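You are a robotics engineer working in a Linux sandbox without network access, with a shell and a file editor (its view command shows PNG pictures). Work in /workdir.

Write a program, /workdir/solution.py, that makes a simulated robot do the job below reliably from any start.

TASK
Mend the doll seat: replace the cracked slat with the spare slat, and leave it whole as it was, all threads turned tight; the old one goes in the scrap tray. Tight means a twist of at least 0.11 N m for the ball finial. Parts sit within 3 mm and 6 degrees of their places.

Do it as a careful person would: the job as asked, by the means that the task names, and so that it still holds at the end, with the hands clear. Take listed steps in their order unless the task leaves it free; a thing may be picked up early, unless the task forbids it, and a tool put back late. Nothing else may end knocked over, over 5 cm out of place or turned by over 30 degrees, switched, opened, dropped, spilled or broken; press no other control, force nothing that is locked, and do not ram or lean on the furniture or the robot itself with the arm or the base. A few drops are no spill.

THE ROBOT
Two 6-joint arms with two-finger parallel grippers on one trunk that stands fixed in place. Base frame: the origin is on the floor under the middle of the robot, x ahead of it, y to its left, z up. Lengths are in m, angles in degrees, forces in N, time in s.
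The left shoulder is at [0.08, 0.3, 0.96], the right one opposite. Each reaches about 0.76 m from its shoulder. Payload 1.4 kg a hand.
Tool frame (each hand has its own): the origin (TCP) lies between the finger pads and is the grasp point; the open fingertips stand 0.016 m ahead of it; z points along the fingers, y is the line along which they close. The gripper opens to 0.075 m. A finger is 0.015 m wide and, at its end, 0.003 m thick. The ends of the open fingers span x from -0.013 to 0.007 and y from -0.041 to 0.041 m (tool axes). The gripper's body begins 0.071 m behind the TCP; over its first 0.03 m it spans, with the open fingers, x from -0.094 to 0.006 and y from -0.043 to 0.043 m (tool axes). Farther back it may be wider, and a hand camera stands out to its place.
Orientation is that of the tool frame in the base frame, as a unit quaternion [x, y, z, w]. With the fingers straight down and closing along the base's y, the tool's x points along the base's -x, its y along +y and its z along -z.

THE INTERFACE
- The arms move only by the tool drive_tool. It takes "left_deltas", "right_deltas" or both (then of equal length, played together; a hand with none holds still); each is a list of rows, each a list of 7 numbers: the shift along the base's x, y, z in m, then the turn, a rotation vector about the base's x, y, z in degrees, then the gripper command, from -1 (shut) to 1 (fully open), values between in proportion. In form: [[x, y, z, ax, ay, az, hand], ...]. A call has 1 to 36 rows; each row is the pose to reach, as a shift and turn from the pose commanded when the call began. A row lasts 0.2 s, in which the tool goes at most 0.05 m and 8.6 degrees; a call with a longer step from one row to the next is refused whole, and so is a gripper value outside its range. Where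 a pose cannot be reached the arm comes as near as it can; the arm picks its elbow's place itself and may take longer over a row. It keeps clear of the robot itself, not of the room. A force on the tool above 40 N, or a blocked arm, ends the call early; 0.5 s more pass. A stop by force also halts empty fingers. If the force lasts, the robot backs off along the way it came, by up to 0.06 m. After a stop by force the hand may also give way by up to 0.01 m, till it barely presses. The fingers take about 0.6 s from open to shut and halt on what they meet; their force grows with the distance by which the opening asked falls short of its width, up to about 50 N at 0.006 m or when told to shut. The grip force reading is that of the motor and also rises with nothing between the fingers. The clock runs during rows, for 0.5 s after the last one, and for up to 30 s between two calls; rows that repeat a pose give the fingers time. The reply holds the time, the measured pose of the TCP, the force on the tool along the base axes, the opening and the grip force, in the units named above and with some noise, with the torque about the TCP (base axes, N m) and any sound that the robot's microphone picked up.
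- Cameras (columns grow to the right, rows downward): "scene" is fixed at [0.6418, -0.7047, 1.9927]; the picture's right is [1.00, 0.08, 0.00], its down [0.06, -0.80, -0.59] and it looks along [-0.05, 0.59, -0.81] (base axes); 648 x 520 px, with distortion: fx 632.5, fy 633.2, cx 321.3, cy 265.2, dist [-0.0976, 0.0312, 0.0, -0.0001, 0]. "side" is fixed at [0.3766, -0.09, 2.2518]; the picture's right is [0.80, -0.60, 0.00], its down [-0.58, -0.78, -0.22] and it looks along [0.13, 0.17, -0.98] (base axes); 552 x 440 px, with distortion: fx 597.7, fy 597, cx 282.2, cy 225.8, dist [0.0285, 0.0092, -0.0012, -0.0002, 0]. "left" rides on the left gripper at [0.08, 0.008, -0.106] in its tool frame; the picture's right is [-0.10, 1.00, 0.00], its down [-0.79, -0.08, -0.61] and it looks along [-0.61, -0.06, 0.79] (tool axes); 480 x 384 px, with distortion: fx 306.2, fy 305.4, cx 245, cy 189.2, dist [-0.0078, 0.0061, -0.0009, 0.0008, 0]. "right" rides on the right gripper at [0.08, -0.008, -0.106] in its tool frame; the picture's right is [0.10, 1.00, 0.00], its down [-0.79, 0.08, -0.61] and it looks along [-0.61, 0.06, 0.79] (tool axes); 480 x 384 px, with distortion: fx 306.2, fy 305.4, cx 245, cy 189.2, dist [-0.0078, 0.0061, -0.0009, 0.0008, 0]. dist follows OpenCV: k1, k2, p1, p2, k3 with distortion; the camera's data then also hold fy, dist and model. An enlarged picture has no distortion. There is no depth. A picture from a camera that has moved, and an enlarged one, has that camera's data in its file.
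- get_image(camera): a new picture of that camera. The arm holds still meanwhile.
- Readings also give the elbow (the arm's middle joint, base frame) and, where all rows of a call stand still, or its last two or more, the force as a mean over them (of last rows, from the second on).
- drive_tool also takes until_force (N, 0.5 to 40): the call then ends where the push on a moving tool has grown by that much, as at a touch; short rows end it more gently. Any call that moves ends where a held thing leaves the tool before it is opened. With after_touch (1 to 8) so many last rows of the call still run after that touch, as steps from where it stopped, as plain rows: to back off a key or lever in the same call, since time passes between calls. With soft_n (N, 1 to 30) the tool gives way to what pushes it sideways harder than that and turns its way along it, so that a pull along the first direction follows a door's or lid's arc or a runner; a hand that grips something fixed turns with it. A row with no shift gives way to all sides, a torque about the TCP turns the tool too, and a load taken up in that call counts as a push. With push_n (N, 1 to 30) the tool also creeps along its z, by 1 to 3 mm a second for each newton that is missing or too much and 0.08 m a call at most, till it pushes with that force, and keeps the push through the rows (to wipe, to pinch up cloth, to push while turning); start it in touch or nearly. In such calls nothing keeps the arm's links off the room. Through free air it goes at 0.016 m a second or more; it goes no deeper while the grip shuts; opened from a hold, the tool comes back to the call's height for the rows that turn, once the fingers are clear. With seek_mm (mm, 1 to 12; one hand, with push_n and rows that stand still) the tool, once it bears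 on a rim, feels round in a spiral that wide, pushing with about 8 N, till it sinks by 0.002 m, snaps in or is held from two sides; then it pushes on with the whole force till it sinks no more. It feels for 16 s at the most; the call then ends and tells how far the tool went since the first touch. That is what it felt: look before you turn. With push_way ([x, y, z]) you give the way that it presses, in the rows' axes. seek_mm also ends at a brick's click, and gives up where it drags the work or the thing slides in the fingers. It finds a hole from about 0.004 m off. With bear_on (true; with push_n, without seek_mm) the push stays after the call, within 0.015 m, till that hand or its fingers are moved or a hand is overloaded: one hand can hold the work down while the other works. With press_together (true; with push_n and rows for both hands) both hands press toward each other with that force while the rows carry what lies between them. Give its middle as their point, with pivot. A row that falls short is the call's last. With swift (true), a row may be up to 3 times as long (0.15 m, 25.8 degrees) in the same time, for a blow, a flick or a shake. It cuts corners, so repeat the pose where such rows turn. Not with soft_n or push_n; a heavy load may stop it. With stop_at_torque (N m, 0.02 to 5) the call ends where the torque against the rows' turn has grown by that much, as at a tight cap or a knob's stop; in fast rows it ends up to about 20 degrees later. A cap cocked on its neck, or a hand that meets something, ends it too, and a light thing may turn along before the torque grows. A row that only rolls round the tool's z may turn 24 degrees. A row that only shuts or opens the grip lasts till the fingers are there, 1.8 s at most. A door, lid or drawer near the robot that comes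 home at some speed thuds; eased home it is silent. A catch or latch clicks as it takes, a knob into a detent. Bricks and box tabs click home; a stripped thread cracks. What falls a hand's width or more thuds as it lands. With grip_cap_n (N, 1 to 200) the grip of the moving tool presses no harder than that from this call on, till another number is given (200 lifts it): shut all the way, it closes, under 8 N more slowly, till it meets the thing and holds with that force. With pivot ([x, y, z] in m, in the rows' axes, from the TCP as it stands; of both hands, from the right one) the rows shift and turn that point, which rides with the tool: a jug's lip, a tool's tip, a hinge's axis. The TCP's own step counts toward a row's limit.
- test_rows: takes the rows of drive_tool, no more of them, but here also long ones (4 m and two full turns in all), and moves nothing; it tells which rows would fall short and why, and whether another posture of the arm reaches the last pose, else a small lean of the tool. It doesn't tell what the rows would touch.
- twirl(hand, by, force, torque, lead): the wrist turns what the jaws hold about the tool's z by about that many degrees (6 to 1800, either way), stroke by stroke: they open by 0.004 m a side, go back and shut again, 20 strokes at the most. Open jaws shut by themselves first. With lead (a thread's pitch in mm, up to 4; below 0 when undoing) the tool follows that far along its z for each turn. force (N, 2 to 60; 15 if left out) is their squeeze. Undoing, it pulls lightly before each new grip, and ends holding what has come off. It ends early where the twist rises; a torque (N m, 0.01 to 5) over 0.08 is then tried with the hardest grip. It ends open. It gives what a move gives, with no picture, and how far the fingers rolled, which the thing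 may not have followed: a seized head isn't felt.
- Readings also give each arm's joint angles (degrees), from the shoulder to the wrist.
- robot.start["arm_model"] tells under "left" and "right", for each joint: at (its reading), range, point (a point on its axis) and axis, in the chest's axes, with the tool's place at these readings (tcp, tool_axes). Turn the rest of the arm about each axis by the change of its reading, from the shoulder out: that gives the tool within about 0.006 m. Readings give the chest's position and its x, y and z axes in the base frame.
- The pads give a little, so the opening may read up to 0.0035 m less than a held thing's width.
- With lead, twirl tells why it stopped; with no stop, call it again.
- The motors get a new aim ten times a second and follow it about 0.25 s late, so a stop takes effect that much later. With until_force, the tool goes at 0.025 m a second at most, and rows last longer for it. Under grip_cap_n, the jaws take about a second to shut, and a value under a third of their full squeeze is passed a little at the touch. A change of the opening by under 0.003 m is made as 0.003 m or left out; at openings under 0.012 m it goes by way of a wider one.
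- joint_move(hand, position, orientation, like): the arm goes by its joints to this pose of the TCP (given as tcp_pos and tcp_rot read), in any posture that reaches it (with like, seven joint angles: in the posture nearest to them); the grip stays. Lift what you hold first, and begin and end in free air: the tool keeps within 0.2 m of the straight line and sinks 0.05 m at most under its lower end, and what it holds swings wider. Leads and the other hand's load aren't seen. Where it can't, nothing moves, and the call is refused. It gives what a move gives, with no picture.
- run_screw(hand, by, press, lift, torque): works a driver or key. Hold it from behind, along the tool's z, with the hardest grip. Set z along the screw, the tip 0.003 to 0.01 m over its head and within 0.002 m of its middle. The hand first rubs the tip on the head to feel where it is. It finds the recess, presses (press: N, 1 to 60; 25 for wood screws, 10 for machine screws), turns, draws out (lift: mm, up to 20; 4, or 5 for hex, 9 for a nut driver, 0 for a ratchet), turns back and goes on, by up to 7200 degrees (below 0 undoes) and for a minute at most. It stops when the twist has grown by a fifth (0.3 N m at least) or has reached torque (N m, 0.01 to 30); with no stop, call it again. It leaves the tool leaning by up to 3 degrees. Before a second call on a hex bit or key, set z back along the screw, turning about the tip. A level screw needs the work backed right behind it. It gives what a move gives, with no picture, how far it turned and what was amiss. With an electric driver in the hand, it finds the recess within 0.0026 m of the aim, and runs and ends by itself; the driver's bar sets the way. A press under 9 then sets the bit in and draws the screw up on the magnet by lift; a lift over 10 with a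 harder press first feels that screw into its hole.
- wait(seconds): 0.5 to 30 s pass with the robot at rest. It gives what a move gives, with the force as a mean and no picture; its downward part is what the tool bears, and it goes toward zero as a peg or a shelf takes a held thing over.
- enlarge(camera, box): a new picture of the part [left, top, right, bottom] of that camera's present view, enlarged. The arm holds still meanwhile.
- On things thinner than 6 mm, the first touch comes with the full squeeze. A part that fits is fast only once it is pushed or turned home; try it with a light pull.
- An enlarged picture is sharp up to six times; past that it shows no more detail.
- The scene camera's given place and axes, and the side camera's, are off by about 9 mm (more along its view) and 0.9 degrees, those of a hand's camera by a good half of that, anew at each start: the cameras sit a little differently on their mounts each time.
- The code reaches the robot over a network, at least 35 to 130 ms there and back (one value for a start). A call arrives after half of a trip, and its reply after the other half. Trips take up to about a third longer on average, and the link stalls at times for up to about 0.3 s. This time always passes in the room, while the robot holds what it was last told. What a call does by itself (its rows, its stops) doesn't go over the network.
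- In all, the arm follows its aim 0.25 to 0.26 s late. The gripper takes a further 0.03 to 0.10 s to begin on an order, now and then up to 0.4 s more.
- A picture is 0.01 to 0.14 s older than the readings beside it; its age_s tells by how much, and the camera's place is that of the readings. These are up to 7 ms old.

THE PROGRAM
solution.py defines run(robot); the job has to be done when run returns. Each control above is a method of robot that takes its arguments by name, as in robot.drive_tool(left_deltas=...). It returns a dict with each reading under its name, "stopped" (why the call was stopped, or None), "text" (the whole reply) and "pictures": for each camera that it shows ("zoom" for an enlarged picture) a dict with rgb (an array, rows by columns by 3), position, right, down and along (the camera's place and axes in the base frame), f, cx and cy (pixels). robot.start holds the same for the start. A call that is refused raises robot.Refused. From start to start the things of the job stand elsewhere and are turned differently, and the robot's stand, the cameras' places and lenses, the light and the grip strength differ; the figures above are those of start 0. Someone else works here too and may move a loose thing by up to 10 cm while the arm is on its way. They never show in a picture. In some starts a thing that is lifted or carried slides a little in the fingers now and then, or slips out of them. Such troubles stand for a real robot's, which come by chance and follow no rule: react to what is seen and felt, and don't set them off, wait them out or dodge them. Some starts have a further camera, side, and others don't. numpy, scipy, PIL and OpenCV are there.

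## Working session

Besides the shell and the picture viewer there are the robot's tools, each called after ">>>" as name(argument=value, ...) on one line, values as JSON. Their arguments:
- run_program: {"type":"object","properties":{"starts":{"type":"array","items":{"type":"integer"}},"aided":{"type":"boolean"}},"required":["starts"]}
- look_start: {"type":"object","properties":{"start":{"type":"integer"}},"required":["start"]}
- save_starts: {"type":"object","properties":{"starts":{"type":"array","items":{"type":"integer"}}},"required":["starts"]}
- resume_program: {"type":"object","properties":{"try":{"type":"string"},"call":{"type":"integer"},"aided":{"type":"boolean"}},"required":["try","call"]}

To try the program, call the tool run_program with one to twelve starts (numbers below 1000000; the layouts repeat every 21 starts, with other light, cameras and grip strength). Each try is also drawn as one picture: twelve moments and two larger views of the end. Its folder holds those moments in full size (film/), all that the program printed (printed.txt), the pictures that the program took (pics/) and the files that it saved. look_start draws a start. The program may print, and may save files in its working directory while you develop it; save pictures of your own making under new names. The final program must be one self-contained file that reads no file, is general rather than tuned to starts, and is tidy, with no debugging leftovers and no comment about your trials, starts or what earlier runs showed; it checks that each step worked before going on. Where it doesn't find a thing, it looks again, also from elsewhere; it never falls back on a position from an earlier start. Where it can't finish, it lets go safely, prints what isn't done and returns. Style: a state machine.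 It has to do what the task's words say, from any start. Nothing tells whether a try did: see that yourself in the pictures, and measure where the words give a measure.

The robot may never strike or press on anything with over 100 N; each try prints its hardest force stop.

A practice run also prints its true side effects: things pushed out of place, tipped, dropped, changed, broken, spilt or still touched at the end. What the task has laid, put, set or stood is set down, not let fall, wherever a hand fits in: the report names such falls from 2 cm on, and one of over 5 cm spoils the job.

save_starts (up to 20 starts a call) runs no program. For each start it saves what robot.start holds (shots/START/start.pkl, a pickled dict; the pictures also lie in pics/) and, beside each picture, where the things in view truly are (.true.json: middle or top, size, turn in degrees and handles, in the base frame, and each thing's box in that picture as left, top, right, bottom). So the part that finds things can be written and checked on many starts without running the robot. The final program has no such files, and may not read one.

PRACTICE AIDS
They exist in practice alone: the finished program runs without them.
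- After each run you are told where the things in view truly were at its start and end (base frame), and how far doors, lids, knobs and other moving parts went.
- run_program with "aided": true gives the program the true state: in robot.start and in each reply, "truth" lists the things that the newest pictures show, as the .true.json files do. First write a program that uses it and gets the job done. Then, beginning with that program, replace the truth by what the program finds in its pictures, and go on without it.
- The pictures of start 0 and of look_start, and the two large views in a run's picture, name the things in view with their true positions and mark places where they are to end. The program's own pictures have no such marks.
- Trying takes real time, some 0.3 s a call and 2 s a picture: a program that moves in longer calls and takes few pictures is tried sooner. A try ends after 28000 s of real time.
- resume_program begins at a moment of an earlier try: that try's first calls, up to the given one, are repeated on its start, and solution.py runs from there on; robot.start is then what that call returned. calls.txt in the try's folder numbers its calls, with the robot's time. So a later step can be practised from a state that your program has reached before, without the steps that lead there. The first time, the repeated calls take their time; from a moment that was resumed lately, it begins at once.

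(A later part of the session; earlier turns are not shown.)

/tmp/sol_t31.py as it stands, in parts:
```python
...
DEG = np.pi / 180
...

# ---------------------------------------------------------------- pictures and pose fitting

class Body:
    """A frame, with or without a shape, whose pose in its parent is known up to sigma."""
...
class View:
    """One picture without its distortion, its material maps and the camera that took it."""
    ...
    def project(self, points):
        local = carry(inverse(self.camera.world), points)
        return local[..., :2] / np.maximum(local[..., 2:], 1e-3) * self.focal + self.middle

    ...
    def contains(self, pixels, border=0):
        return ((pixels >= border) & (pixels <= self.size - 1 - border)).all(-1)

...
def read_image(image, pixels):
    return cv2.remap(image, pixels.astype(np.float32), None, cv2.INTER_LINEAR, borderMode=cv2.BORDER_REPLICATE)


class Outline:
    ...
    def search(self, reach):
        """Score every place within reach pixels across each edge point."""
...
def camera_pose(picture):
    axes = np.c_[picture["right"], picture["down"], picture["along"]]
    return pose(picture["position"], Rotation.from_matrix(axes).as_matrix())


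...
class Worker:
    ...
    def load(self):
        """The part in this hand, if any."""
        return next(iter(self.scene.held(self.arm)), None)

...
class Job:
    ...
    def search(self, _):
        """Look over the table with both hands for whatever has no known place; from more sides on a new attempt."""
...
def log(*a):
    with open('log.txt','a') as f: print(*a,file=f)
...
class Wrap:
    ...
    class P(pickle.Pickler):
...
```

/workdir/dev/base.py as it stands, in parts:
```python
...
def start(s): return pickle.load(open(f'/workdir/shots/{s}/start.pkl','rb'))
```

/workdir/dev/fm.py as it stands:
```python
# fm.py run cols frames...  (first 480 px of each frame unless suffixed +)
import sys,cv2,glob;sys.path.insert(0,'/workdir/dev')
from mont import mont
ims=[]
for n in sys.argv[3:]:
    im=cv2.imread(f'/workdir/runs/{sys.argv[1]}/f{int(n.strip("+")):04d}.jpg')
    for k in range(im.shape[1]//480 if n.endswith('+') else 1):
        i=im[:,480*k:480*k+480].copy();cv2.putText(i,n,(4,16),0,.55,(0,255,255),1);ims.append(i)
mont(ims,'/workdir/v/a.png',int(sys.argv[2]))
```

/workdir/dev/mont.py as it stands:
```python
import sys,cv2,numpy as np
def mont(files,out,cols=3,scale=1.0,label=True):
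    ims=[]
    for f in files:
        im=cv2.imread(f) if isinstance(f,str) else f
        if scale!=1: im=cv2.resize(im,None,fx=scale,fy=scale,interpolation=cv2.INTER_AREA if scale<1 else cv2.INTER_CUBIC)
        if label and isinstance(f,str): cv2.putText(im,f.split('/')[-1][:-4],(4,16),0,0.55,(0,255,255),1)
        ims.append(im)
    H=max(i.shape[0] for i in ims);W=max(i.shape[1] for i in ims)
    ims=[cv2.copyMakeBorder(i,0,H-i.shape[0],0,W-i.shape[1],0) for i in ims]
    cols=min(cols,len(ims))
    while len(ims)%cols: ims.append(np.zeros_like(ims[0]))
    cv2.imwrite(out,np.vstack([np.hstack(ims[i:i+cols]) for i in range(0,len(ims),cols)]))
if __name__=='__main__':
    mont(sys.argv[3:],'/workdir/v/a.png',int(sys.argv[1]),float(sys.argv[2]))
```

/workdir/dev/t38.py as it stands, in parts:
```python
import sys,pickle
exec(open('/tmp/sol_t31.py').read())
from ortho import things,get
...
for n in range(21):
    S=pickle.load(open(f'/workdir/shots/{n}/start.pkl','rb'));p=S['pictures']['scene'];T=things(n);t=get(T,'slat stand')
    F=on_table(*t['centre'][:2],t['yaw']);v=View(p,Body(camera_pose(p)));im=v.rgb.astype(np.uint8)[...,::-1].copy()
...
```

View /workdir/v/a.png

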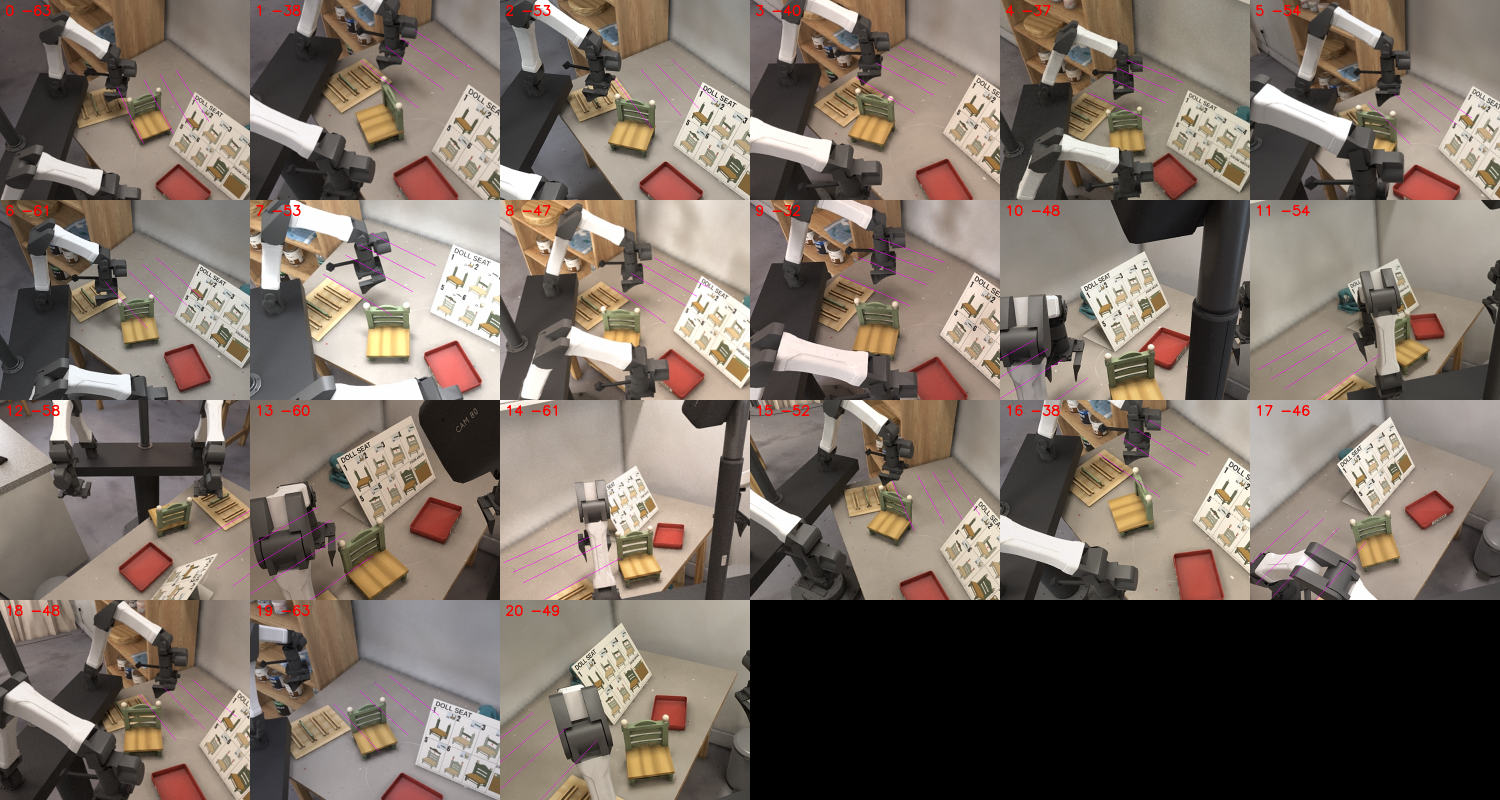

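```bash
cd /workdir/dev; cat > t39.py <<'E'
import sys,pickle
exec(open('/tmp/sol_t31.py').read())
from ortho import things,get
ims=[]
k=300
X,Y=np.meshgrid(np.arange(0,1.1,1/k),np.arange(1.15,-.35,-1/k))
def px(P): P=np.atleast_2d(P);return np.c_[P[:,0]*k,(1.15-P[:,1])*k].astype(np.int32)
for n in (0,1,2,3,4,5,7,8,9,15,16,19):
    S=pickle.load(open(f'/workdir/shots/{n}/start.pkl','rb'));p=S['pictures']['scene']
    v=View(p,Body(camera_pose(p)));at=v.project(np.dstack([X,Y,np.full_like(X,.72)]))
    im=(read_image(v.rgb,at)*v.contains(at)[...,None]).astype(np.uint8)[...,::-1].copy()
    for g in np.arange(-.4,1.2,.2):
        cv2.polylines(im,[px([(g,-1),(g,2)]),px([(-1,g),(2,g)])],False,(255,255,0),1)
    for b,d in ((40,.34),(45,.33),(55,.4),(30,.5)):
        cv2.circle(im,tuple(px([.06+d*np.cos(b*DEG),.3+d*np.sin(b*DEG)])[0]),4,(0,0,255),-1)
    cv2.putText(im,f"{n}",(10,30),0,.9,(0,0,255),2);ims.append(im[:330])
cv2.imwrite('/workdir/v/a.png',np.vstack([np.hstack(ims[i:i+4]) for i in range(0,12,4)]))
E
python3 t39.py
```

```text
(no output)
```

View /workdir/v/a.png

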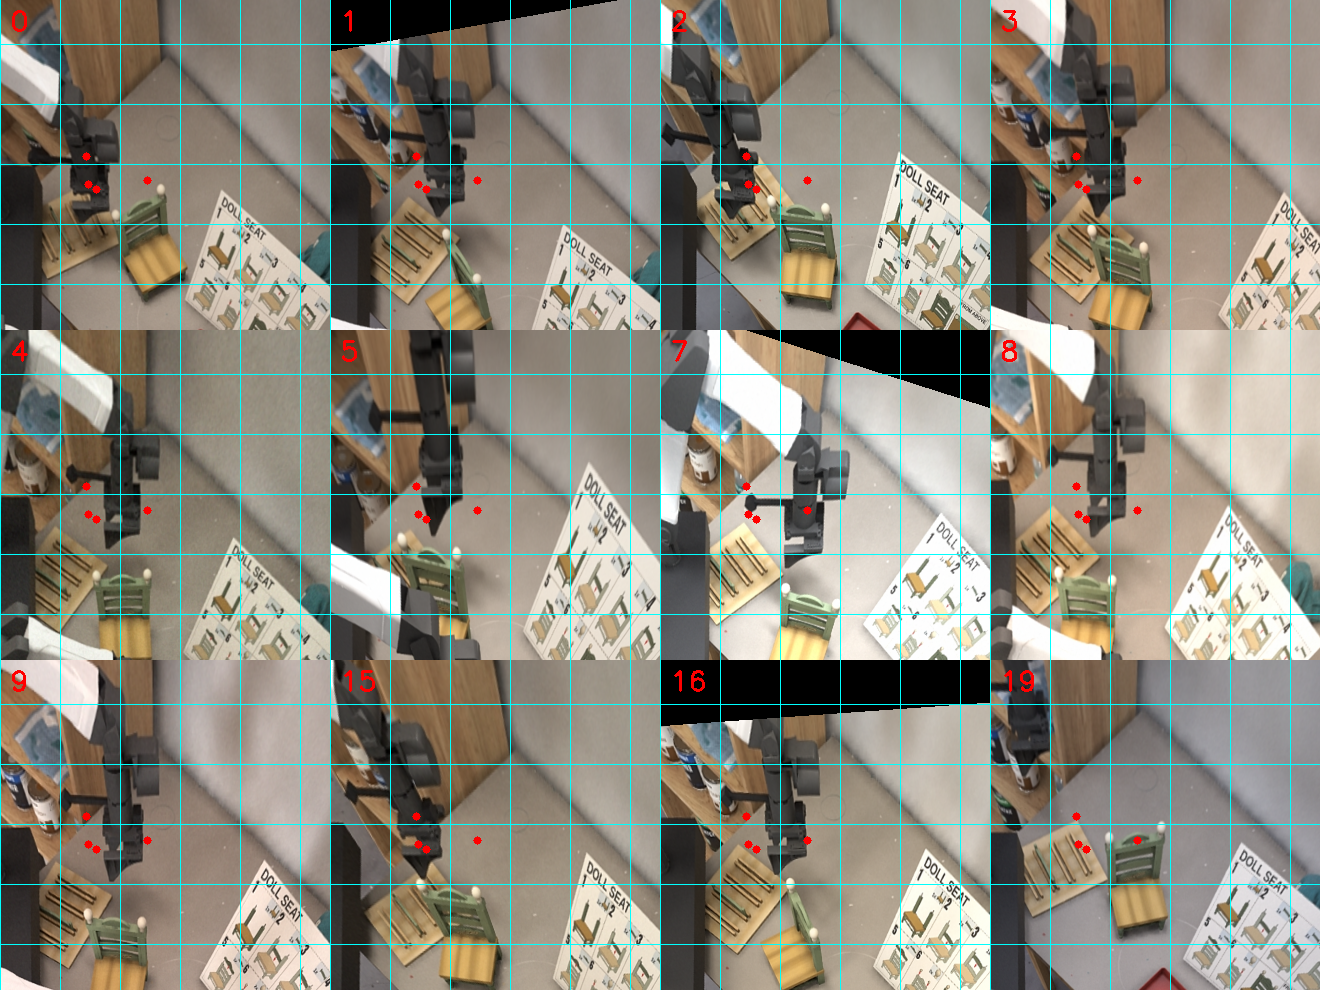

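```bash
cd /workdir/runs; f(){ awk "/$2/{p=1} p{print; if(++k>=$3) exit}" 038_start$1/log.txt | cut -c1-190; }; f 1 "## cp .* park right finial" 26; echo; f 1 "## cp .* park left finial" 24; grep -h -A1 " down " 038_start*/log.txt | grep -v "^--" | paste - - | grep "ball fi" | cut -c1-150
```

```text
## cp 163 park right finial t=355.1
355 place [100.   290.     0.     0.1   -0.03 -61.77]
      look#168 [-0.  -0.9  1.3  0.7  2.9 -0.6] seat [492. 103.] -54 rightf:16/21
      look#170 [-0.  -0.9  1.3  0.7  2.9 -0.6] seat [492. 103.] -54 rightf:21/21
      look#172 [-0.  -0.9  1.3  0.7  2.9 -0.6] seat [492. 103.] -54 rightf:113/116
      look#174 [-0.  -0.9  1.3  0.7  2.9 -0.6] seat [492. 103.] -54 rightf:21/21
368 align [-8.27 -3.36 -4.49 -0.33  1.87 -0.3 ]
      look#176 [-0.  -0.9  1.3  0.7  2.9 -0.6] seat [492. 103.] -54 rightf:20/20
370 align [-1.07 -0.84 -0.18 -0.23  0.3   0.15]
372 sink 2.4
      look#179 [-0.  -0.9  1.3  0.7  2.9 -0.6] seat [492. 103.] -54 rightf:17/20
373 down [ 3.03  2.36  4.83  0.48 -0.38  0.08]
      truth ('ball fi', 506, 467, 736, 102.0, 0) ('ball fi', 525, 42, 916, -55.0, 0)
      look#182 [-0.  -1.   1.2  0.6  3.  -0.6] seat [492. 103.] -54 rightf:24/24
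## cp 182 remove left finial t=375.8
      look#186 [ 0.  -1.3  1.3  0.5  1.9 -0. ] seat [492. 101.] -53 seat:17/18 tray:74/89 toprai:57/63 leftfi:27/31
      look#188 [-0.1 -1.4  1.3  0.6  2.   0.1] seat [491. 101.] -53 seat:8/11 tray:89/106 toprai:72/77 leftfi:33/39
386 align [ -0.17  -2.4  -29.45  -0.23  -0.47  -0.37]
      look#190 [-0.1 -1.2  1.2  0.7  2.   0.1] seat [491. 101.] -53 seat:22/26 tray:104/117 middle:6/6 topsla:8/8 toprai:95/96 leftfi:35/37
388 align [ 0.12  0.72  6.91 -0.56 -0.33  0.06]
      look#192 [-0.1 -1.4  1.1  0.6  1.9  0.1] seat [491. 101.] -53 seat:16/19 tray:103/114 middle:1/1 topsla:3/3 toprai:95/99 leftfi:35/40
390 align [-0.97  1.83 -3.88  0.28  0.69  0.41]
      look#197 [-0.1 -1.4  1.1  0.6  1.9  0. ] seat [491. 101.] -53 seat:18/21 tray:109/120 middle:4/4 topsla:5/5 toprai:93/94 leftfi:35/36
394 align [ 0.23  0.14 -0.01 -0.39  0.19  0.56]
394 height 181.2 0.0 36 100
      truth ('doll se', 435, 67, 815, -55.0, 0) ('ball fi', 506, 467, 735, 102.0, 0) ('ball fi', 525, 42, 916, -55.0, 0)

## cp 372 park left finial t=721.8
722 place [ 93.    90.     9.     0.1   -0.03 -66.66]
      look#377 [-0.5 -1.   0.7  0.8  1.3 -0. ] seat [492.  97.] -58 seat:90/102 tray:40/45 cracke:1/1 toprai:15/17 leftfi:22/24
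      look#379 [-0.1 -1.3  1.1  1.3  2.3 -0.5] seat [494.  96.] -59 seat:72/86 stand:66/66 tray:19/20 cracke:0/1 leftfi:24/24
      look#381 [-0.2 -1.3  1.1  1.3  2.4 -0.5] seat [495.  96.] -59 seat:75/85 stand:165/165 tray:20/22 cracke:0/1 leftfi:87/113
      look#383 [-0.2 -1.5  2.1  1.3  3.5 -0.8] seat [494.  98.] -58 seat:45/48 stand:58/58 tray:25/25 leftfi:22/25
734 align [ 6.51 -3.63 -2.83 -0.56 -1.3  -0.61]
      look#385 [-0.4 -1.5  2.2  1.3  3.8 -1. ] seat [493. 100.] -57 seat:40/45 stand:58/58 tray:25/28 leftfi:24/25
736 align [ 0.74 -2.82 -1.04  0.31 -0.32 -0.55]
      look#392 [-0.3 -1.5  2.2  1.4  3.8 -1. ] seat [493. 100.] -57 seat:43/47 stand:60/60 tray:24/29 leftfi:20/22
742 align [-0.14  1.34 -2.37  1.05 -0.07 -0.48]
744 sink 2.1
      look#395 [-0.4 -1.5  2.3  1.3  4.  -0.9] seat [492. 101.] -57 seat:42/45 stand:59/59 tray:25/26 leftfi:23/24
745 down [ 4.51 -0.74  7.23 -1.28  0.21  0.76]
      truth ('ball fi', 506, 467, 735, 102.0, 0) ('ball fi', 393, 299, 745, 48.0, 2)
      look#398 [-0.4 -1.5  2.3  1.3  4.  -0.9] seat [498.  96.] -58 seat:69/76 stand:59/59 tray:3/9 leftfi:5/35
TROUBLE 748.8 park Missing('the left finial is not to be seen') ['park', 'set_down', 'let_go', 'look', 'look']
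## cp 398 recover  t=748.8
## cp 406 search left finial t=766.5
   REPLY 425 stopped stopped in row 15 (left hand): the force on the tool passed its limit at 40 N (the readings are from after the stop); the commanded pose is now the measured one
   REPLY 425 the left forearm leant on something, up to 10 N 
   REPLY 425 stops so far 1, the hardest at 40 N
   REPLY 425 stopped in row 15 (left hand) the force on the tool passed its limit at 40 N (the readings are from after the stop); the commanded pose is now the measured one
   REPLY 426 stops so far 1, the hardest at 40 N
354 down [3.97 3.57 6.27 0.27 1.65 0.18]	      truth ('ball fi', 272, 490, 745, -106.0, 1) ('ball fi', 537, 310, 916, 33.0, 0)
867 down [ 1.91 -2.63 -0.41 -0.8   0.56 -0.3 ]	      truth ('ball fi', 272, 489, 744, -106.0, 0) ('ball fi', 352, 315, 745, -179.0, 2)
373 down [ 3.03  2.36  4.83  0.48 -0.38  0.08]	      truth ('ball fi', 506, 467, 736, 102.0, 0) ('ball fi', 525, 42, 916, -55.0, 0)
745 down [ 4.51 -0.74  7.23 -1.28  0.21  0.76]	      truth ('ball fi', 506, 467, 735, 102.0, 0) ('ball fi', 393, 299, 745, 48.0, 2)
355 down [-2.43  3.2  -3.07  1.2   2.69 -0.15]	      truth ('ball fi', 214, 271, 744, -168.0, 0) ('ball fi', 521, 118, 916, -59.0, 0)
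913 down [-6.88  4.28 -3.72  0.06  0.98 -0.2 ]	      truth ('ball fi', 214, 271, 744, -168.0, 0) ('ball fi', 348, 350, 745, 83.0, 1)
387 down [ 1.21  0.34  0.91  0.86  0.99 -0.55]	      truth ('ball fi', 422, 343, 745, -145.0, 1) ('ball fi', 499, 65, 916, -84.0, 0)
721 down [-4.65  0.1  -3.98  1.82  1.98 -1.18]	      truth ('ball fi', 422, 344, 744, -145.0, 0) ('ball fi', 341, 308, 745, -57.0, 2)
388 down [-0.96  1.47 -4.26 -1.6   0.57 -0.12]	      truth ('ball fi', 232, 600, 745, 125.0, 3) ('ball fi', 524, 261, 916, -73.0, 0)
695 down [ 0.61  0.38  1.59 -1.81  0.21 -0.13]	      truth ('ball fi', 234, 599, 744, 125.0, 0) ('ball fi', 188, 560, 745, 109.0, 2)
2477 down [ 1.28  3.67  8.71 -1.73 -0.65  0.13]	      truth ('ball fi', 235, 611, 745, 121.0, 3) ('ball fi', 519, 264, 916, -155.0, 0)
352 down [-0.14  0.19  0.26 -0.88 -0.25 -0.3 ]	      truth ('ball fi', 228, 434, 745, -106.0, 0) ('ball fi', 437, 164, 916, 19.0, 0)
632 down [ 6.2   2.54  8.43 -0.14 -1.13 -0.1 ]	      truth ('ball fi', 228, 434, 744, -106.0, 0) ('ball fi', 506, 425, 736, 175.0, 2)
365 down [ 1.45  0.51  0.9  -0.37  1.65 -0.71]	      truth ('ball fi', 409, 421, 745, 69.0, 1) ('ball fi', 575, 244, 916, -4.0, 0)
747 down [-0.94 -1.24  0.73 -1.07  0.7  -0.23]	      truth ('ball fi', 409, 421, 744, 69.0, 0) ('ball fi', 356, 380, 745, -43.0, 1)
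375 down [ 2.34  2.24  3.37 -0.78  0.67 -0.62]	      truth ('ball fi', 444, 323, 745, 92.0, 1) ('ball fi', 531, 127, 916, -17.0, 0)
353 down [ 2.29  0.78  4.21 -0.46  1.11 -0.25]	      truth ('ball fi', 366, 310, 745, 96.0, 1) ('ball fi', 471, 126, 916, -15.0, 0)
641 down [ 3.16  2.4   2.68 -0.17  0.09  0.23]	      truth ('ball fi', 365, 310, 744, 96.0, 0) ('ball fi', 528, 421, 736, 49.0, 1)
358 down [ 2.59  2.73  5.56 -0.66  0.8  -0.62]	      truth ('ball fi', 392, 418, 745, 90.0, 1) ('ball fi', 546, 245, 916, 7.0, 0)
722 down [ 3.94  0.3   1.43 -0.64 -0.03 -0.33]	      truth ('ball fi', 392, 418, 744, 90.0, 0) ('ball fi', 345, 390, 744, -4.0, 0)
379 down [-0.26  0.7   4.99 -1.38  1.8  -0.76]	      truth ('ball fi', 372, 330, 745, 118.0, 2) ('ball fi', 450, 93, 916, -8.0, 0)
664 down [1.85 0.02 1.01 0.4  1.97 0.19]	      truth ('ball fi', 371, 330, 744, 118.0, 0) ('ball fi', 323, 287, 744, 4.0, 0)
342 down [ 3.2   0.29  3.84 -0.01  0.62 -0.31]	      truth ('ball fi', 344, 331, 745, 104.0, 0) ('ball fi', 484, 98, 916, -9.0, 0)
```

```bash
cd /workdir/dev; python3 fm.py 038_start1 3 392 395 398; sed -n '390,399p' ../runs/038_start1/calls.txt
```

```text
390 741.4 s drive_tool
391 742.4 s drive_tool
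392 742.5 s get_image
393 744.4 s drive_tool
394 745.4 s drive_tool
395 745.5 s get_image
396 747.0 s drive_tool
397 748.8 s drive_tool
398 748.9 s get_image
399 751.8 s drive_tool
```

View /workdir/v/a.png

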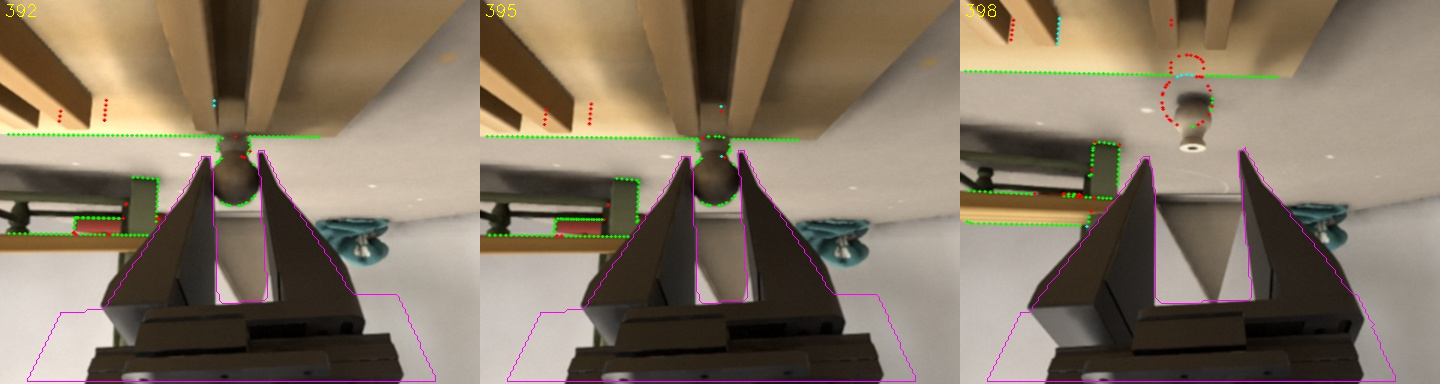

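```bash
cd /workdir/runs; n=$(grep -n TROUBLE 038_start14/log.txt | head -1 | cut -d: -f1); sed -n "$((n-24)),$((n+14))p" 038_start14/log.txt | cut -c1-170; grep -E "truth.*doll" 038_start14/log.txt | sed -E "s/.*\('doll se', ([0-9]+), ([0-9]+), ([0-9]+), ([-0-9.]+).*/\1,\2,\3,\4/" | uniq | tail -22 | tr '\n' ' '
```

```text
      look#1552 [ 1.3  2.3  1.6  0.3 -0.3 -2. ] seat [464. 195.] -61 seat:27/30 stand:59/66 toprai:44/50 rightf:17/17 spares:20/20
1973 align [ 0.23  3.4   4.36  0.09 -1.35  0.28]
      look#1554 [ 1.3  2.8  1.7  0.5 -0.5 -1.7] seat [463. 197.] -60 seat:27/29 stand:61/66 toprai:45/49 rightf:17/17 spares:18/18
1974 align [-0.03  3.42  5.11  0.26 -1.65  0.2 ]
      look#1556 [ 1.   3.5  1.8  0.8 -0.7 -1.5] seat [461. 203.] -60 seat:22/29 stand:56/65 toprai:48/52 rightf:17/17 spares:19/19
1976 align [-0.26  3.95  5.08 -0.27 -1.79  0.17]
      look#1558 [ 1.2  4.5  2.   1.1 -1.1 -0.9] seat [458. 208.] -60 seat:27/30 stand:54/63 toprai:44/49 rightf:18/18 spares:19/19
1977 align [-1.5   5.68  5.66  0.22 -2.23 -0.16]
      look#1560 [ 0.7  5.4  2.1  1.4 -1.4 -0.3] seat [455. 217.] -60 seat:16/30 stand:43/59 toprai:44/50 rightf:18/18 spares:20/20
1979 align [-0.93  5.5   5.46 -0.31 -2.21 -0.41]
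      look#1562 [ 0.3  6.6  2.4  1.9 -1.8  1.1] seat [455. 222.] -59 seat:6/14 stand:31/41 toprai:48/48 rightf:13/18 spares:19/19
1980 align [-0.76  4.56  4.63  1.21 -2.39 -0.75]
      look#1564 [-1.1  8.2  2.4  2.4 -1.9  1.3] seat [454. 227.] -59 seat:3/10 stand:31/37 toprai:47/47 rightf:15/18 spares:19/19
1982 align [-0.6   3.86  4.08 -0.76 -3.22 -1.28]
      look#1566 [-1.7 10.1  2.5  3.1 -1.9  2.4] seat [451. 232.] -60 seat:4/11 stand:29/36 toprai:48/48 rightf:10/16 spares:18/18
1983 align [-1.04  4.85  3.91  0.69 -2.91 -2.63]
      look#1568 [-2.6 11.7  2.6  3.6 -1.9  2.7] seat [448. 236.] -61 seat:3/11 stand:28/38 toprai:46/48 rightf:13/16 spares:18/19
      look#1571 [-2.9 13.   2.5  4.1 -1.5  3. ] seat [445. 242.] -63 seat:8/33 stand:27/39 toprai:86/100 rightf:108/108 spares:19/19
1986 align [-1.47  7.09  0.08 -4.04 -2.54 -2.03]
      look#1574 [-2.3 13.1  3.   4.5 -0.   3.4] seat [442. 247.] -65 seat:11/30 stand:25/40 toprai:89/101 rightf:112/113 spares:21/21
1989 align [-1.56  3.84  2.11 -2.75 -1.74 -2.56]
      look#1577 [-2.  13.4  3.   4.6  0.5  3.6] seat [439. 251.] -66 seat:11/28 stand:24/41 toprai:86/96 rightf:112/112 spares:21/21
1990 align [-0.91  1.05  2.96 -0.82 -0.9  -1.24]
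      look#1584 [-2.  13.4  3.   4.6  0.5  3.6] seat [434. 250.] -73 seat:0/13 stand:23/44 toprai:26/41 rightf:11/16 spares:1/19
TROUBLE 1997.2 fit Missing('the seat is not to be seen') ['fit', 'enter', 'align', 'look', 'look']
## cp 1584 recover  t=1997.2
      look#1591 [-1.9 13.3  2.9  4.6  0.4  3.5] seat [439. 251.] -66 stand:24/115 rightf:80/115
## cp 1591 search seat t=2006.2
## cp 1644 shots t=2092.6
      truth ('cracked', 701, -97, 728, 107.0, 90)
2093 find seat 57 87 1 [466. 272. 720.] 0 -84
## cp 1644 fit right finial t=2092.6
      look#1647 [-1.9 13.3  2.9  4.6  0.4  3.5] seat [468. 272.] -81 seat:0/5 stand:23/38 toprai:22/53 rightf:14/19
TROUBLE 2102.2 fit Missing('the seat is not to be seen') ['fit', 'enter', 'travel', 'look', 'look']
## cp 1647 recover  t=2102.2
## cp 1652 search seat t=2111.0
## cp 1705 shots t=2196.0
      truth ('cracked', 701, -97, 728, 107.0, 90)
2196 find seat 55 67 1 [469. 278. 720.] 0 -85
417,95,815,-78.0 418,95,815,-78.0 418,95,815,-77.0 418,95,815,-78.0 418,96,815,-77.0 418,97,815,-77.0 418,96,815,-77.0 418,97,815,-77.0 418,98,815,-77.0 418,97,815,-76.0 420,95,815,-75.0 421,94,815,-74.0 422,94,815,-74.0 422,94,815,-73.0 423,94,815,-73.0 422,94,815,-73.0 423,93,815,-73.0 424,93,815,-72.0 425,93,815,-72.0 425,93,815,-71.0 427,96,815,-72.0 420,150,820,-61.0 
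```

```bash
cd /workdir/runs; n=$(grep -n TROUBLE 038_start14/log.txt | head -1 | cut -d: -f1); sed -n "$((n-76)),$((n-25))p" 038_start14/log.txt | cut -c1-150 | grep -v "look#.*toprai:1[0-9][0-9]/"
```

```text
1875 align [-0.15  3.06  5.94 -0.19 -1.06  0.78]
      look#1430 [-0.  -0.3  0.3  2.2  0.6 -0.8] seat [477. 129.] -68 seat:26/32 stand:81/82 toprai:52/53 rightf:18/18 spares:19/19
1876 align [-0.31  3.13  6.06 -0.19 -1.23  0.87]
      look#1432 [-0.  -0.3  0.3  2.2  0.6 -0.8] seat [476. 130.] -67 seat:26/31 stand:79/80 toprai:49/50 rightf:19/19 spares:20/20
1878 align [-0.11  2.94  5.89 -0.22 -1.11  0.91]
      look#1434 [-0.  -0.2  0.2  2.2  0.6 -0.8] seat [474. 133.] -66 seat:26/30 stand:79/79 toprai:49/50 rightf:19/19 spares:19/19
1879 align [-0.42  3.38  5.93 -0.22 -1.15  0.72]
      look#1436 [ 0.  -0.2  0.3  2.2  0.6 -0.9] seat [473. 135.] -66 seat:26/31 stand:76/76 toprai:45/50 rightf:19/19 spares:21/21
      look#1439 [ 0.  -0.3  0.3  2.1  0.6 -0.9] seat [472. 136.] -65 seat:38/44 stand:86/87 toprai:86/105 rightf:117/117 spares:20/20
1882 align [-0.14  0.53  3.14 -0.58 -0.74  0.71]
      look#1447 [-0.  -0.2  0.3  2.1  0.5 -0.9] seat [472. 138.] -66 seat:35/45 stand:88/88 toprai:84/102 rightf:115/115 spares:19/19
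1890 align [ 0.29  1.85  1.71 -1.22 -0.74  0.09]
      look#1455 [-0.   0.1  0.3  2.2  0.4 -1.1] seat [473. 141.] -67 seat:35/45 stand:93/94 toprai:96/102 rightf:112/112 spares:18/18
1896 align [ 0.47  2.24  1.23 -1.53 -0.5  -0.52]
      look#1463 [-0.1  0.2  0.4  2.3  0.4 -1.2] seat [473. 143.] -67 seat:33/46 stand:98/99 toprai:99/106 rightf:114/114 spares:19/19
1902 align [ 0.46  2.42  1.11 -1.67 -0.54 -0.51]
1909 align [ 0.08  2.67  0.89 -2.07 -0.95 -0.15]
1911 align [ 0.07  0.3   3.15 -0.54 -0.41  1.2 ]
1917 align [ 0.56  1.54  1.78 -0.94 -0.46  2.5 ]
1920 align [ 0.79  1.83  1.31 -1.26 -0.29  2.14]
1926 align [ 0.75  2.04  1.12 -1.47 -0.39  1.95]
1933 align [ 0.67  2.22  1.6  -1.89 -0.36  1.22]
1940 align [ 0.37  2.26  1.42 -2.28 -0.63  1.31]
1942 align [ 0.13  0.45  3.22 -0.89 -0.28  1.95]
1948 align [ 0.78  1.88  1.84 -1.45 -0.22  1.91]
1951 align [ 0.57  1.99  1.63 -1.6  -0.36  1.51]
1960 sunk (-0.7, 0) [-0.53  0.19 -1.06 -0.1  -0.17 -3.62] [-1.06 -1.06]
      truth ('doll se', 420, 150, 820, -61.0, 3) ('ball fi', 436, 236, 931, -31.0, 3) ('ball fi', 506, 111, 919, -45.0, 3)
1963 align [ 0.64  3.29  4.21 -1.42 -0.42  0.29]
      look#1542 [ 1.   1.8  1.6  0.1  0.1 -2. ] seat [468. 179.] -63 seat:26/29 stand:72/76 toprai:44/51 rightf:17/17 spares:18/18
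1965 align [ 0.16  3.61  4.06 -1.22 -0.78  0.48]
      look#1544 [ 1.1  1.8  1.6  0.1 -0.  -2. ] seat [467. 183.] -62 seat:27/29 stand:74/74 toprai:45/51 rightf:17/17 spares:17/17
1967 align [ 0.07  2.97  4.87 -0.62 -1.01  0.91]
      look#1546 [ 1.1  1.8  1.6  0.1  0.  -2.1] seat [466. 187.] -62 seat:29/29 stand:63/71 toprai:44/51 rightf:17/17 spares:16/16
1968 align [ 0.1   2.79  5.11 -0.33 -1.01  0.43]
      look#1548 [ 1.2  1.9  1.6  0.1 -0.1 -2.1] seat [466. 190.] -62 seat:27/28 stand:67/69 toprai:48/53 rightf:17/17 spares:18/18
1970 align [ 0.21  2.46  5.31 -0.09 -1.1   0.65]
      look#1550 [ 1.3  2.   1.6  0.2 -0.1 -2.1] seat [464. 192.] -61 seat:30/30 stand:58/67 toprai:48/52 rightf:17/17 spares:19/19
1971 align [ 0.1   2.68  5.23  0.04 -1.26  0.66]
```

```bash
cd /workdir/runs; awk "/## cp .* fit right finial/{p=1} p{print; if(++k>=44) exit}" 038_start14/log.txt | cut -c1-150
```

```text
## cp 1335 fit right finial t=1795.0
      look#1338 [-0.9 -0.7 -0.3  2.6  0.5 -1.2] seat [487. 109.] -71 seat:20/27 stand:91/91 toprai:51/51 rightf:17/17 spares:12/12
      look#1340 [-0.9 -0.6 -0.1  2.5  0.6 -1.2] seat [487. 109.] -72 seat:21/27 stand:91/91 toprai:56/57 rightf:20/21 spares:13/13
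      look#1342 [-0.9 -0.7 -0.2  2.3  0.7 -1.2] seat [486. 109.] -72 seat:30/36 stand:91/91 toprai:179/183 rightf:113/122 spares:12/12
1806 align [ 2.23 -0.88 -3.97  0.81  0.81 -0.38]
      look#1349 [-0.9 -0.7 -0.1  2.5  0.5 -1.2] seat [486. 109.] -72 seat:24/28 stand:91/91 toprai:59/59 rightf:22/22 spares:14/14
1813 align [ 0.08  0.57  0.38  1.29  0.78 -0.17]
      look#1352 [-0.7 -0.7 -0.3  2.2  0.7 -1. ] seat [486. 109.] -72 seat:23/36 stand:89/93 toprai:155/181 rightf:113/125 spares:11/11
1814 align [-1.58 -0.21 -1.6  -0.56  0.38 -1.26]
      look#1360 [-0.5 -0.6 -0.2  2.4  0.9 -0.9] seat [486. 110.] -72 seat:30/34 stand:91/91 toprai:167/172 rightf:109/118 spares:13/13
1821 align [-0.24  0.22 -0.39 -0.65 -0.33 -0.6 ]
      look#1363 [-0.5 -0.7 -0.2  2.4  0.8 -0.9] seat [486. 110.] -72 seat:31/35 stand:91/91 toprai:171/172 rightf:112/119 spares:13/13
1822 align [-0.22  0.18 -0.31 -0.6  -0.29 -0.65]
      look#1366 [-0.5 -0.7 -0.2  2.4  0.8 -0.9] seat [486. 110.] -72 seat:36/38 stand:91/91 toprai:152/153 rightf:112/118 spares:13/13
1825 sunk (0, 0) [-0.68 -0.36  1.78  0.63 -0.32  0.48] [1.78 1.78]
      truth ('doll se', 425, 93, 815, -71.0, 0) ('ball fi', 459, 181, 924, -25.0, 1) ('ball fi', 504, 44, 916, -56.0, 0)
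      look#1370 [-0.4 -0.6 -0.   2.4  0.6 -0.8] seat [487. 111.] -72 seat:33/39 stand:91/91 toprai:128/131 rightf:117/120 spares:15/15
1829 align [ 0.48  1.24  7.47 -0.82  0.   -1.19]
      look#1372 [-0.4 -0.8 -0.2  2.2  0.6 -0.8] seat [487. 111.] -72 seat:24/28 stand:92/92 toprai:58/58 rightf:20/20 spares:15/15
1831 align [-1.45  1.63  2.47 -0.38  0.25  0.36]
      look#1379 [-0.5 -0.7 -0.1  2.3  0.5 -0.8] seat [487. 111.] -72 seat:22/27 stand:93/93 toprai:58/58 rightf:20/21 spares:13/14
1837 align [ 0.63  0.48 -2.17 -0.57  0.34  0.36]
      look#1382 [-0.4 -0.6 -0.   2.4  0.6 -0.8] seat [487. 111.] -73 seat:32/39 stand:90/90 toprai:130/131 rightf:110/115 spares:15/15
1839 align [ 3.65  1.97 -3.4  -0.5  -0.09  0.14]
      look#1390 [-0.4 -0.6  0.   2.4  0.5 -0.6] seat [487. 111.] -73 seat:27/33 stand:92/93 toprai:176/181 rightf:104/111 spares:14/14
1845 align [-1.18 -0.11 -0.82 -1.99  0.21 -0.15]
      look#1393 [-0.3 -0.6  0.1  2.4  0.6 -0.6] seat [487. 111.] -73 seat:37/38 stand:92/92 toprai:128/133 rightf:95/100 spares:17/18
1847 align [ 1.11  1.78 -1.36 -0.28  0.01  0.65]
      look#1401 [-0.2 -0.7 -0.   2.3  0.5 -0.6] seat [487. 111.] -73 seat:31/35 stand:92/92 toprai:155/162 rightf:101/105 spares:15/15
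1854 align [ 0.16  0.12 -0.51 -0.43  0.15  0.45]
      look#1404 [-0.3 -0.8 -0.   2.3  0.4 -0.7] seat [487. 111.] -73 seat:37/41 stand:91/91 toprai:116/119 rightf:110/112 spares:17/17
1856 sunk (0.7, 0) [-1.    0.16 -0.71  0.11 -0.18 -0.32] [-0.71 -0.71]
      truth ('doll se', 427, 96, 815, -72.0, 0) ('ball fi', 461, 182, 922, -30.0, 0) ('ball fi', 505, 45, 916, -57.0, 0)
      look#1408 [-0.2 -0.6 -0.1  2.1  0.6 -0.7] seat [487. 112.] -74 seat:36/40 stand:93/93 toprai:114/116 rightf:115/117 spares:16/16
1860 align [ 0.67  1.34  7.09 -0.81 -0.07 -0.51]
      look#1410 [-0.1 -0.3  0.2  2.1  0.6 -0.7] seat [487. 115.] -74 seat:25/32 stand:92/92 toprai:50/54 rightf:19/19 spares:19/19
1862 align [ 0.25  4.7   4.62 -1.52 -0.77  0.15]
      look#1412 [-0.1 -0.4  0.3  2.2  0.7 -0.7] seat [485. 119.] -72 seat:24/28 stand:90/90 toprai:53/53 rightf:19/19 spares:19/19
1864 align [ 0.01  2.69  6.13 -0.53 -0.8   1.97]
      look#1414 [-0.1 -0.4  0.3  2.1  0.6 -0.8] seat [485. 119.] -72 seat:24/30 stand:88/88 toprai:50/51 rightf:19/19 spares:17/17
1865 align [ 0.19  2.37  6.36 -0.25 -0.75 -0.07]
      look#1416 [-0.2 -0.5  0.2  2.   0.6 -0.8] seat [484. 120.] -72 seat:24/29 stand:87/87 toprai:51/51 rightf:19/19 spares:20/20
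1866 align [ 0.13  2.4   6.53 -0.03 -0.94  0.43]
      look#1418 [-0.2 -0.5  0.2  2.   0.5 -0.8] seat [483. 120.] -71 seat:24/29 stand:87/87 toprai:53/53 rightf:19/19 spares:19/19
```

```bash
cd /workdir/dev; cat > t40.py <<'E'
import sys,re,glob
for d in sorted(sum((glob.glob(f'/workdir/runs/{r}_*') for r in sys.argv[1:]),[])):
    L=open(d+'/log.txt').read().split('\n');out=None
    for i,l in enumerate(L):
        if l.startswith('## cp'):
            if out: print(out)
            out=d[-11:]+' '+l.split()[4] if ' fit ' in l and 'finial' in l else None
        if out and ' sunk ' in l:
            m=re.search(r'sunk \((.*?)\) \[(.*?)\]',l);v=[float(x) for x in m[2].split()]
            z=[int(x) for x in re.findall(r"'ball fi', \d+, \d+, (\d+)",L[i+1])];z=max(z) if z else 0
            out+=f" | {m[1].replace(' ','')}:{v[0]:.1f},{v[1]:.1f},{v[2]:.1f}>{z-900}"
    if out: print(out)
E
python3 t40.py 037 038
```

```text
/037_start0 left | 0,0:0.3,-0.4,-3.3>22
/037_start4 left | 0,0:0.0,-0.2,-3.3>22
/037_start4 right | 0,0:0.9,0.2,-0.8>24 | -0.6,0:-0.5,-0.0,0.2>25 | 0.6,0:1.0,0.1,-0.6>24 | 0,0.5:0.1,0.2,0.0>25 | 0,-0.5:0.0,-0.6,-0.1>25 | -1.2,0:-1.4,0.1,-0.1>25 | 1.2,0:1.8,0.3,-3.0>22
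/038_start0 left | 0,0:-0.5,-0.4,1.8>25 | 0.7,0:0.1,-0.5,2.4>25 | -0.7,0:-0.7,-0.4,1.6>25 | 0,0.5:0.2,-0.2,2.1>25 | 0,-0.5:-1.8,-0.6,2.3>25 | 1.3,0:0.3,-0.5,3.6>25 | -1.3,0:-1.5,-0.6,2.3>25 | 0.6,0.6:0.1,0.1,2.4>25 | -0.6,-0.6:-1.8,-1.1,2.2>25
/038_start0 left | 0,0:0.3,-0.4,0.8>25 | 0.7,0:0.1,-0.2,0.4>25 | -0.7,0:-0.5,0.1,-2.6>22
/038_start0 right | 0,0:-0.3,0.2,-1.3>22
038_start14 left | 0,0:0.4,-0.0,-1.8>23
038_start14 right | 0,0:-0.7,-0.4,1.8>24 | 0.7,0:-1.0,0.2,-0.7>22 | -0.7,0:-0.5,0.2,-1.1>31
038_start14 right
038_start14 right
038_start14 right
038_start17 left | 0,0:-0.5,-0.2,3.1>25 | 0.7,0:-0.2,-0.0,2.9>25 | -0.7,0:-0.2,-0.4,-1.9>22
038_start17 right | 0,0:-0.2,-0.2,-0.0>24 | 0.7,0:0.2,0.2,-0.4>24 | -0.7,0:-0.9,-0.4,0.4>25 | 0,0.5:-0.3,0.1,0.3>24 | 0,-0.5:0.3,0.2,0.8>24 | 1.3,0:0.6,-0.1,-1.1>22 | -1.3,0:-1.8,-0.1,2.2>25 | 0.6,0.6:0.4,0.1,-0.6>22 | -0.6,-0.6:-0.9,-0.8,2.2>25
038_start17 right | 0,0:-0.6,-0.2,1.9>25 | 0.7,0:0.7,0.0,1.3>24 | -0.7,0:-1.1,-0.3,2.0>25 | 0,0.5:-0.6,0.4,1.8>25 | 0,-0.5:-0.4,-0.6,1.9>25 | 1.3,0:1.5,0.1,-0.6>22 | -1.3,0:-1.6,-0.5,2.6>25 | 0.6,0.6:0.1,0.5,2.5>25 | -0.6,-0.6:-1.1,-0.9,2.4>25
038_start17 right | 0,0:-0.6,-0.1,0.4>25 | 0.7,0:0.9,-0.2,-2.3>22
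/038_start2 left | 0,0:0.1,-0.3,2.0>25 | 0.7,0:0.5,-0.1,2.0>25 | -0.7,0:-1.2,0.0,1.1>24 | 0,0.5:-0.2,0.4,1.9>25 | 0,-0.5:-0.1,-0.5,2.1>25 | 1.3,0:1.1,-0.0,2.2>25 | -1.3,0:-1.3,-0.1,1.2>24 | 0.6,0.6:0.4,0.6,2.0>25 | -0.6,-0.6:-0.9,-0.7,2.1>25
/038_start2 left | 0,0:-0.5,0.0,1.9>25 | 0.7,0:0.1,-0.2,1.9>25 | -0.7,0:-1.0,-0.2,1.8>25 | 0,0.5:-0.7,0.2,1.9>25 | 0,-0.5:-0.9,-0.6,2.0>25 | 1.3,0:0.7,-0.2,1.8>25 | -1.3,0:-2.2,0.2,-1.3>22
/038_start2 right | 0,0:-1.0,0.0,-1.3>22
/038_start5 left | 0,0:-2.5,-0.0,1.3>24 | 0.7,0:-0.3,0.3,0.8>25 | -0.7,0:-2.3,-0.2,-0.9>22 | 0,0.5:0.2,-0.5,-2.6>24
/038_start5 right | 0,0:-0.5,-0.2,-1.3>22
```

```bash
cd /workdir/dev; cat > t41.py <<'E'
import sys,re,glob
for d in sorted(sum((glob.glob(f'/workdir/runs/{r}_*') for r in sys.argv[1:]),[])):
    L=open(d+'/log.txt').read().split('\n');out=d[-11:];on=False
    for i,l in enumerate(L):
        if l.startswith('## cp'):
            on=' fit ' in l and 'finial' not in l
            if on: out+='\n    '+' '.join(l.split()[4:6])
        if on and ' sunk ' in l:
            m=re.search(r'sunk \((.*?)\) \[(.*?)\] \[(.*?)\]',l);v=[float(x) for x in m[2].split()];e=[float(x) for x in m[3].split()]
            z=[int(x) for x in re.findall(r"(?:'top rai'|'back sl'|'spare s'), \d+, \d+, (\d+)",L[i+1])];z=max(z) if z else 0
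            out+=f" | {v[0]:.1f},{v[1]:.1f},{max(e):.1f}>{z}"
        if on and ' home ' in l: out+=' h%.0f'%float(re.search(r'\[(.*?)\]',l)[1].split()[2])
        if on and 'TROUBLE' in l: out+=' !!'+l.split("'")[1][-24:]
    if '\n' in out: print(out)
E
python3 t41.py 038
```

```text
/038_start0
    spare slat | 2.7,0.6,-5.2>897 h57 h31 h5 h1
    middle slat | 2.1,0.4,-5.4>897 h27 h7 h0 h-1
    top slat | 5.1,0.9,0.9>904 | 5.3,0.8,1.7>905 | 5.4,1.1,0.9>905 | 2.3,0.6,-5.1>897 h1 h-1
    top rail | 1.6,0.6,-6.6>920 h2 h0
038_start14
    spare slat | 2.1,-0.6,-5.5>897 h61 h35 h5 h-2
    middle slat | 1.8,-0.9,-2.7>899 | 2.0,-0.7,-4.2>898 h30 h4 h-0
    top slat | 1.1,-0.6,-4.9>899 h4 h-3
    top rail | 0.2,-0.9,-5.0>920 h2 h0
038_start17
    spare slat | 5.8,0.8,1.1>905 | 3.2,-0.7,-7.3>896 h61 h37 h9 h4 h0
    middle slat | 4.6,-0.5,-8.2>896 h28 h6 h-2
    top slat | 4.5,-0.2,-7.3>896 h4 h2
    top rail | -0.4,-0.9,-7.6>917 h2 h0
/038_start2
    spare slat | 1.8,0.5,-5.2>895 h63 h39 h12 h3 h2
    middle slat | 1.7,-0.1,-6.8>893 h28 h4 h1
    top slat | 3.5,0.7,-4.1>902 h18 h16 !!t sticks on its way down
    top slat | 5.4,0.1,0.6>905 | 1.3,-0.8,-10.4>891 h2 h-2
    top rail | -0.5,-0.1,-6.0>918 h2 h1
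/038_start5
    spare slat | 0.5,0.4,-6.4>893 h59 h30 h3 h1
    middle slat | 0.6,-0.1,-6.1>893 h28 h1 h-0
    top slat | -0.3,0.4,-7.8>891 h3 h0
    top rail | -0.7,0.2,-6.9>917 h4 h0
/038_start6
    spare slat | 1.9,-1.0,-3.8>902 h71 h55 h52 !!t sticks on its way down
    spare slat | 0.9,-0.0,-6.3>893 h60 h34 h3 h1
    middle slat | -0.2,-0.2,-8.2>891 h24 h4 h0
    top slat | -3.6,-0.2,-7.1>890 h1 h1
/038_start8
    spare slat | 1.6,1.0,-5.5>0 h64 h37 h6 h-1
    middle slat | 2.7,0.4,-8.7>0 h27 h5 h-1
    top slat | 1.9,0.3,-5.1>0 h4 h-0
```

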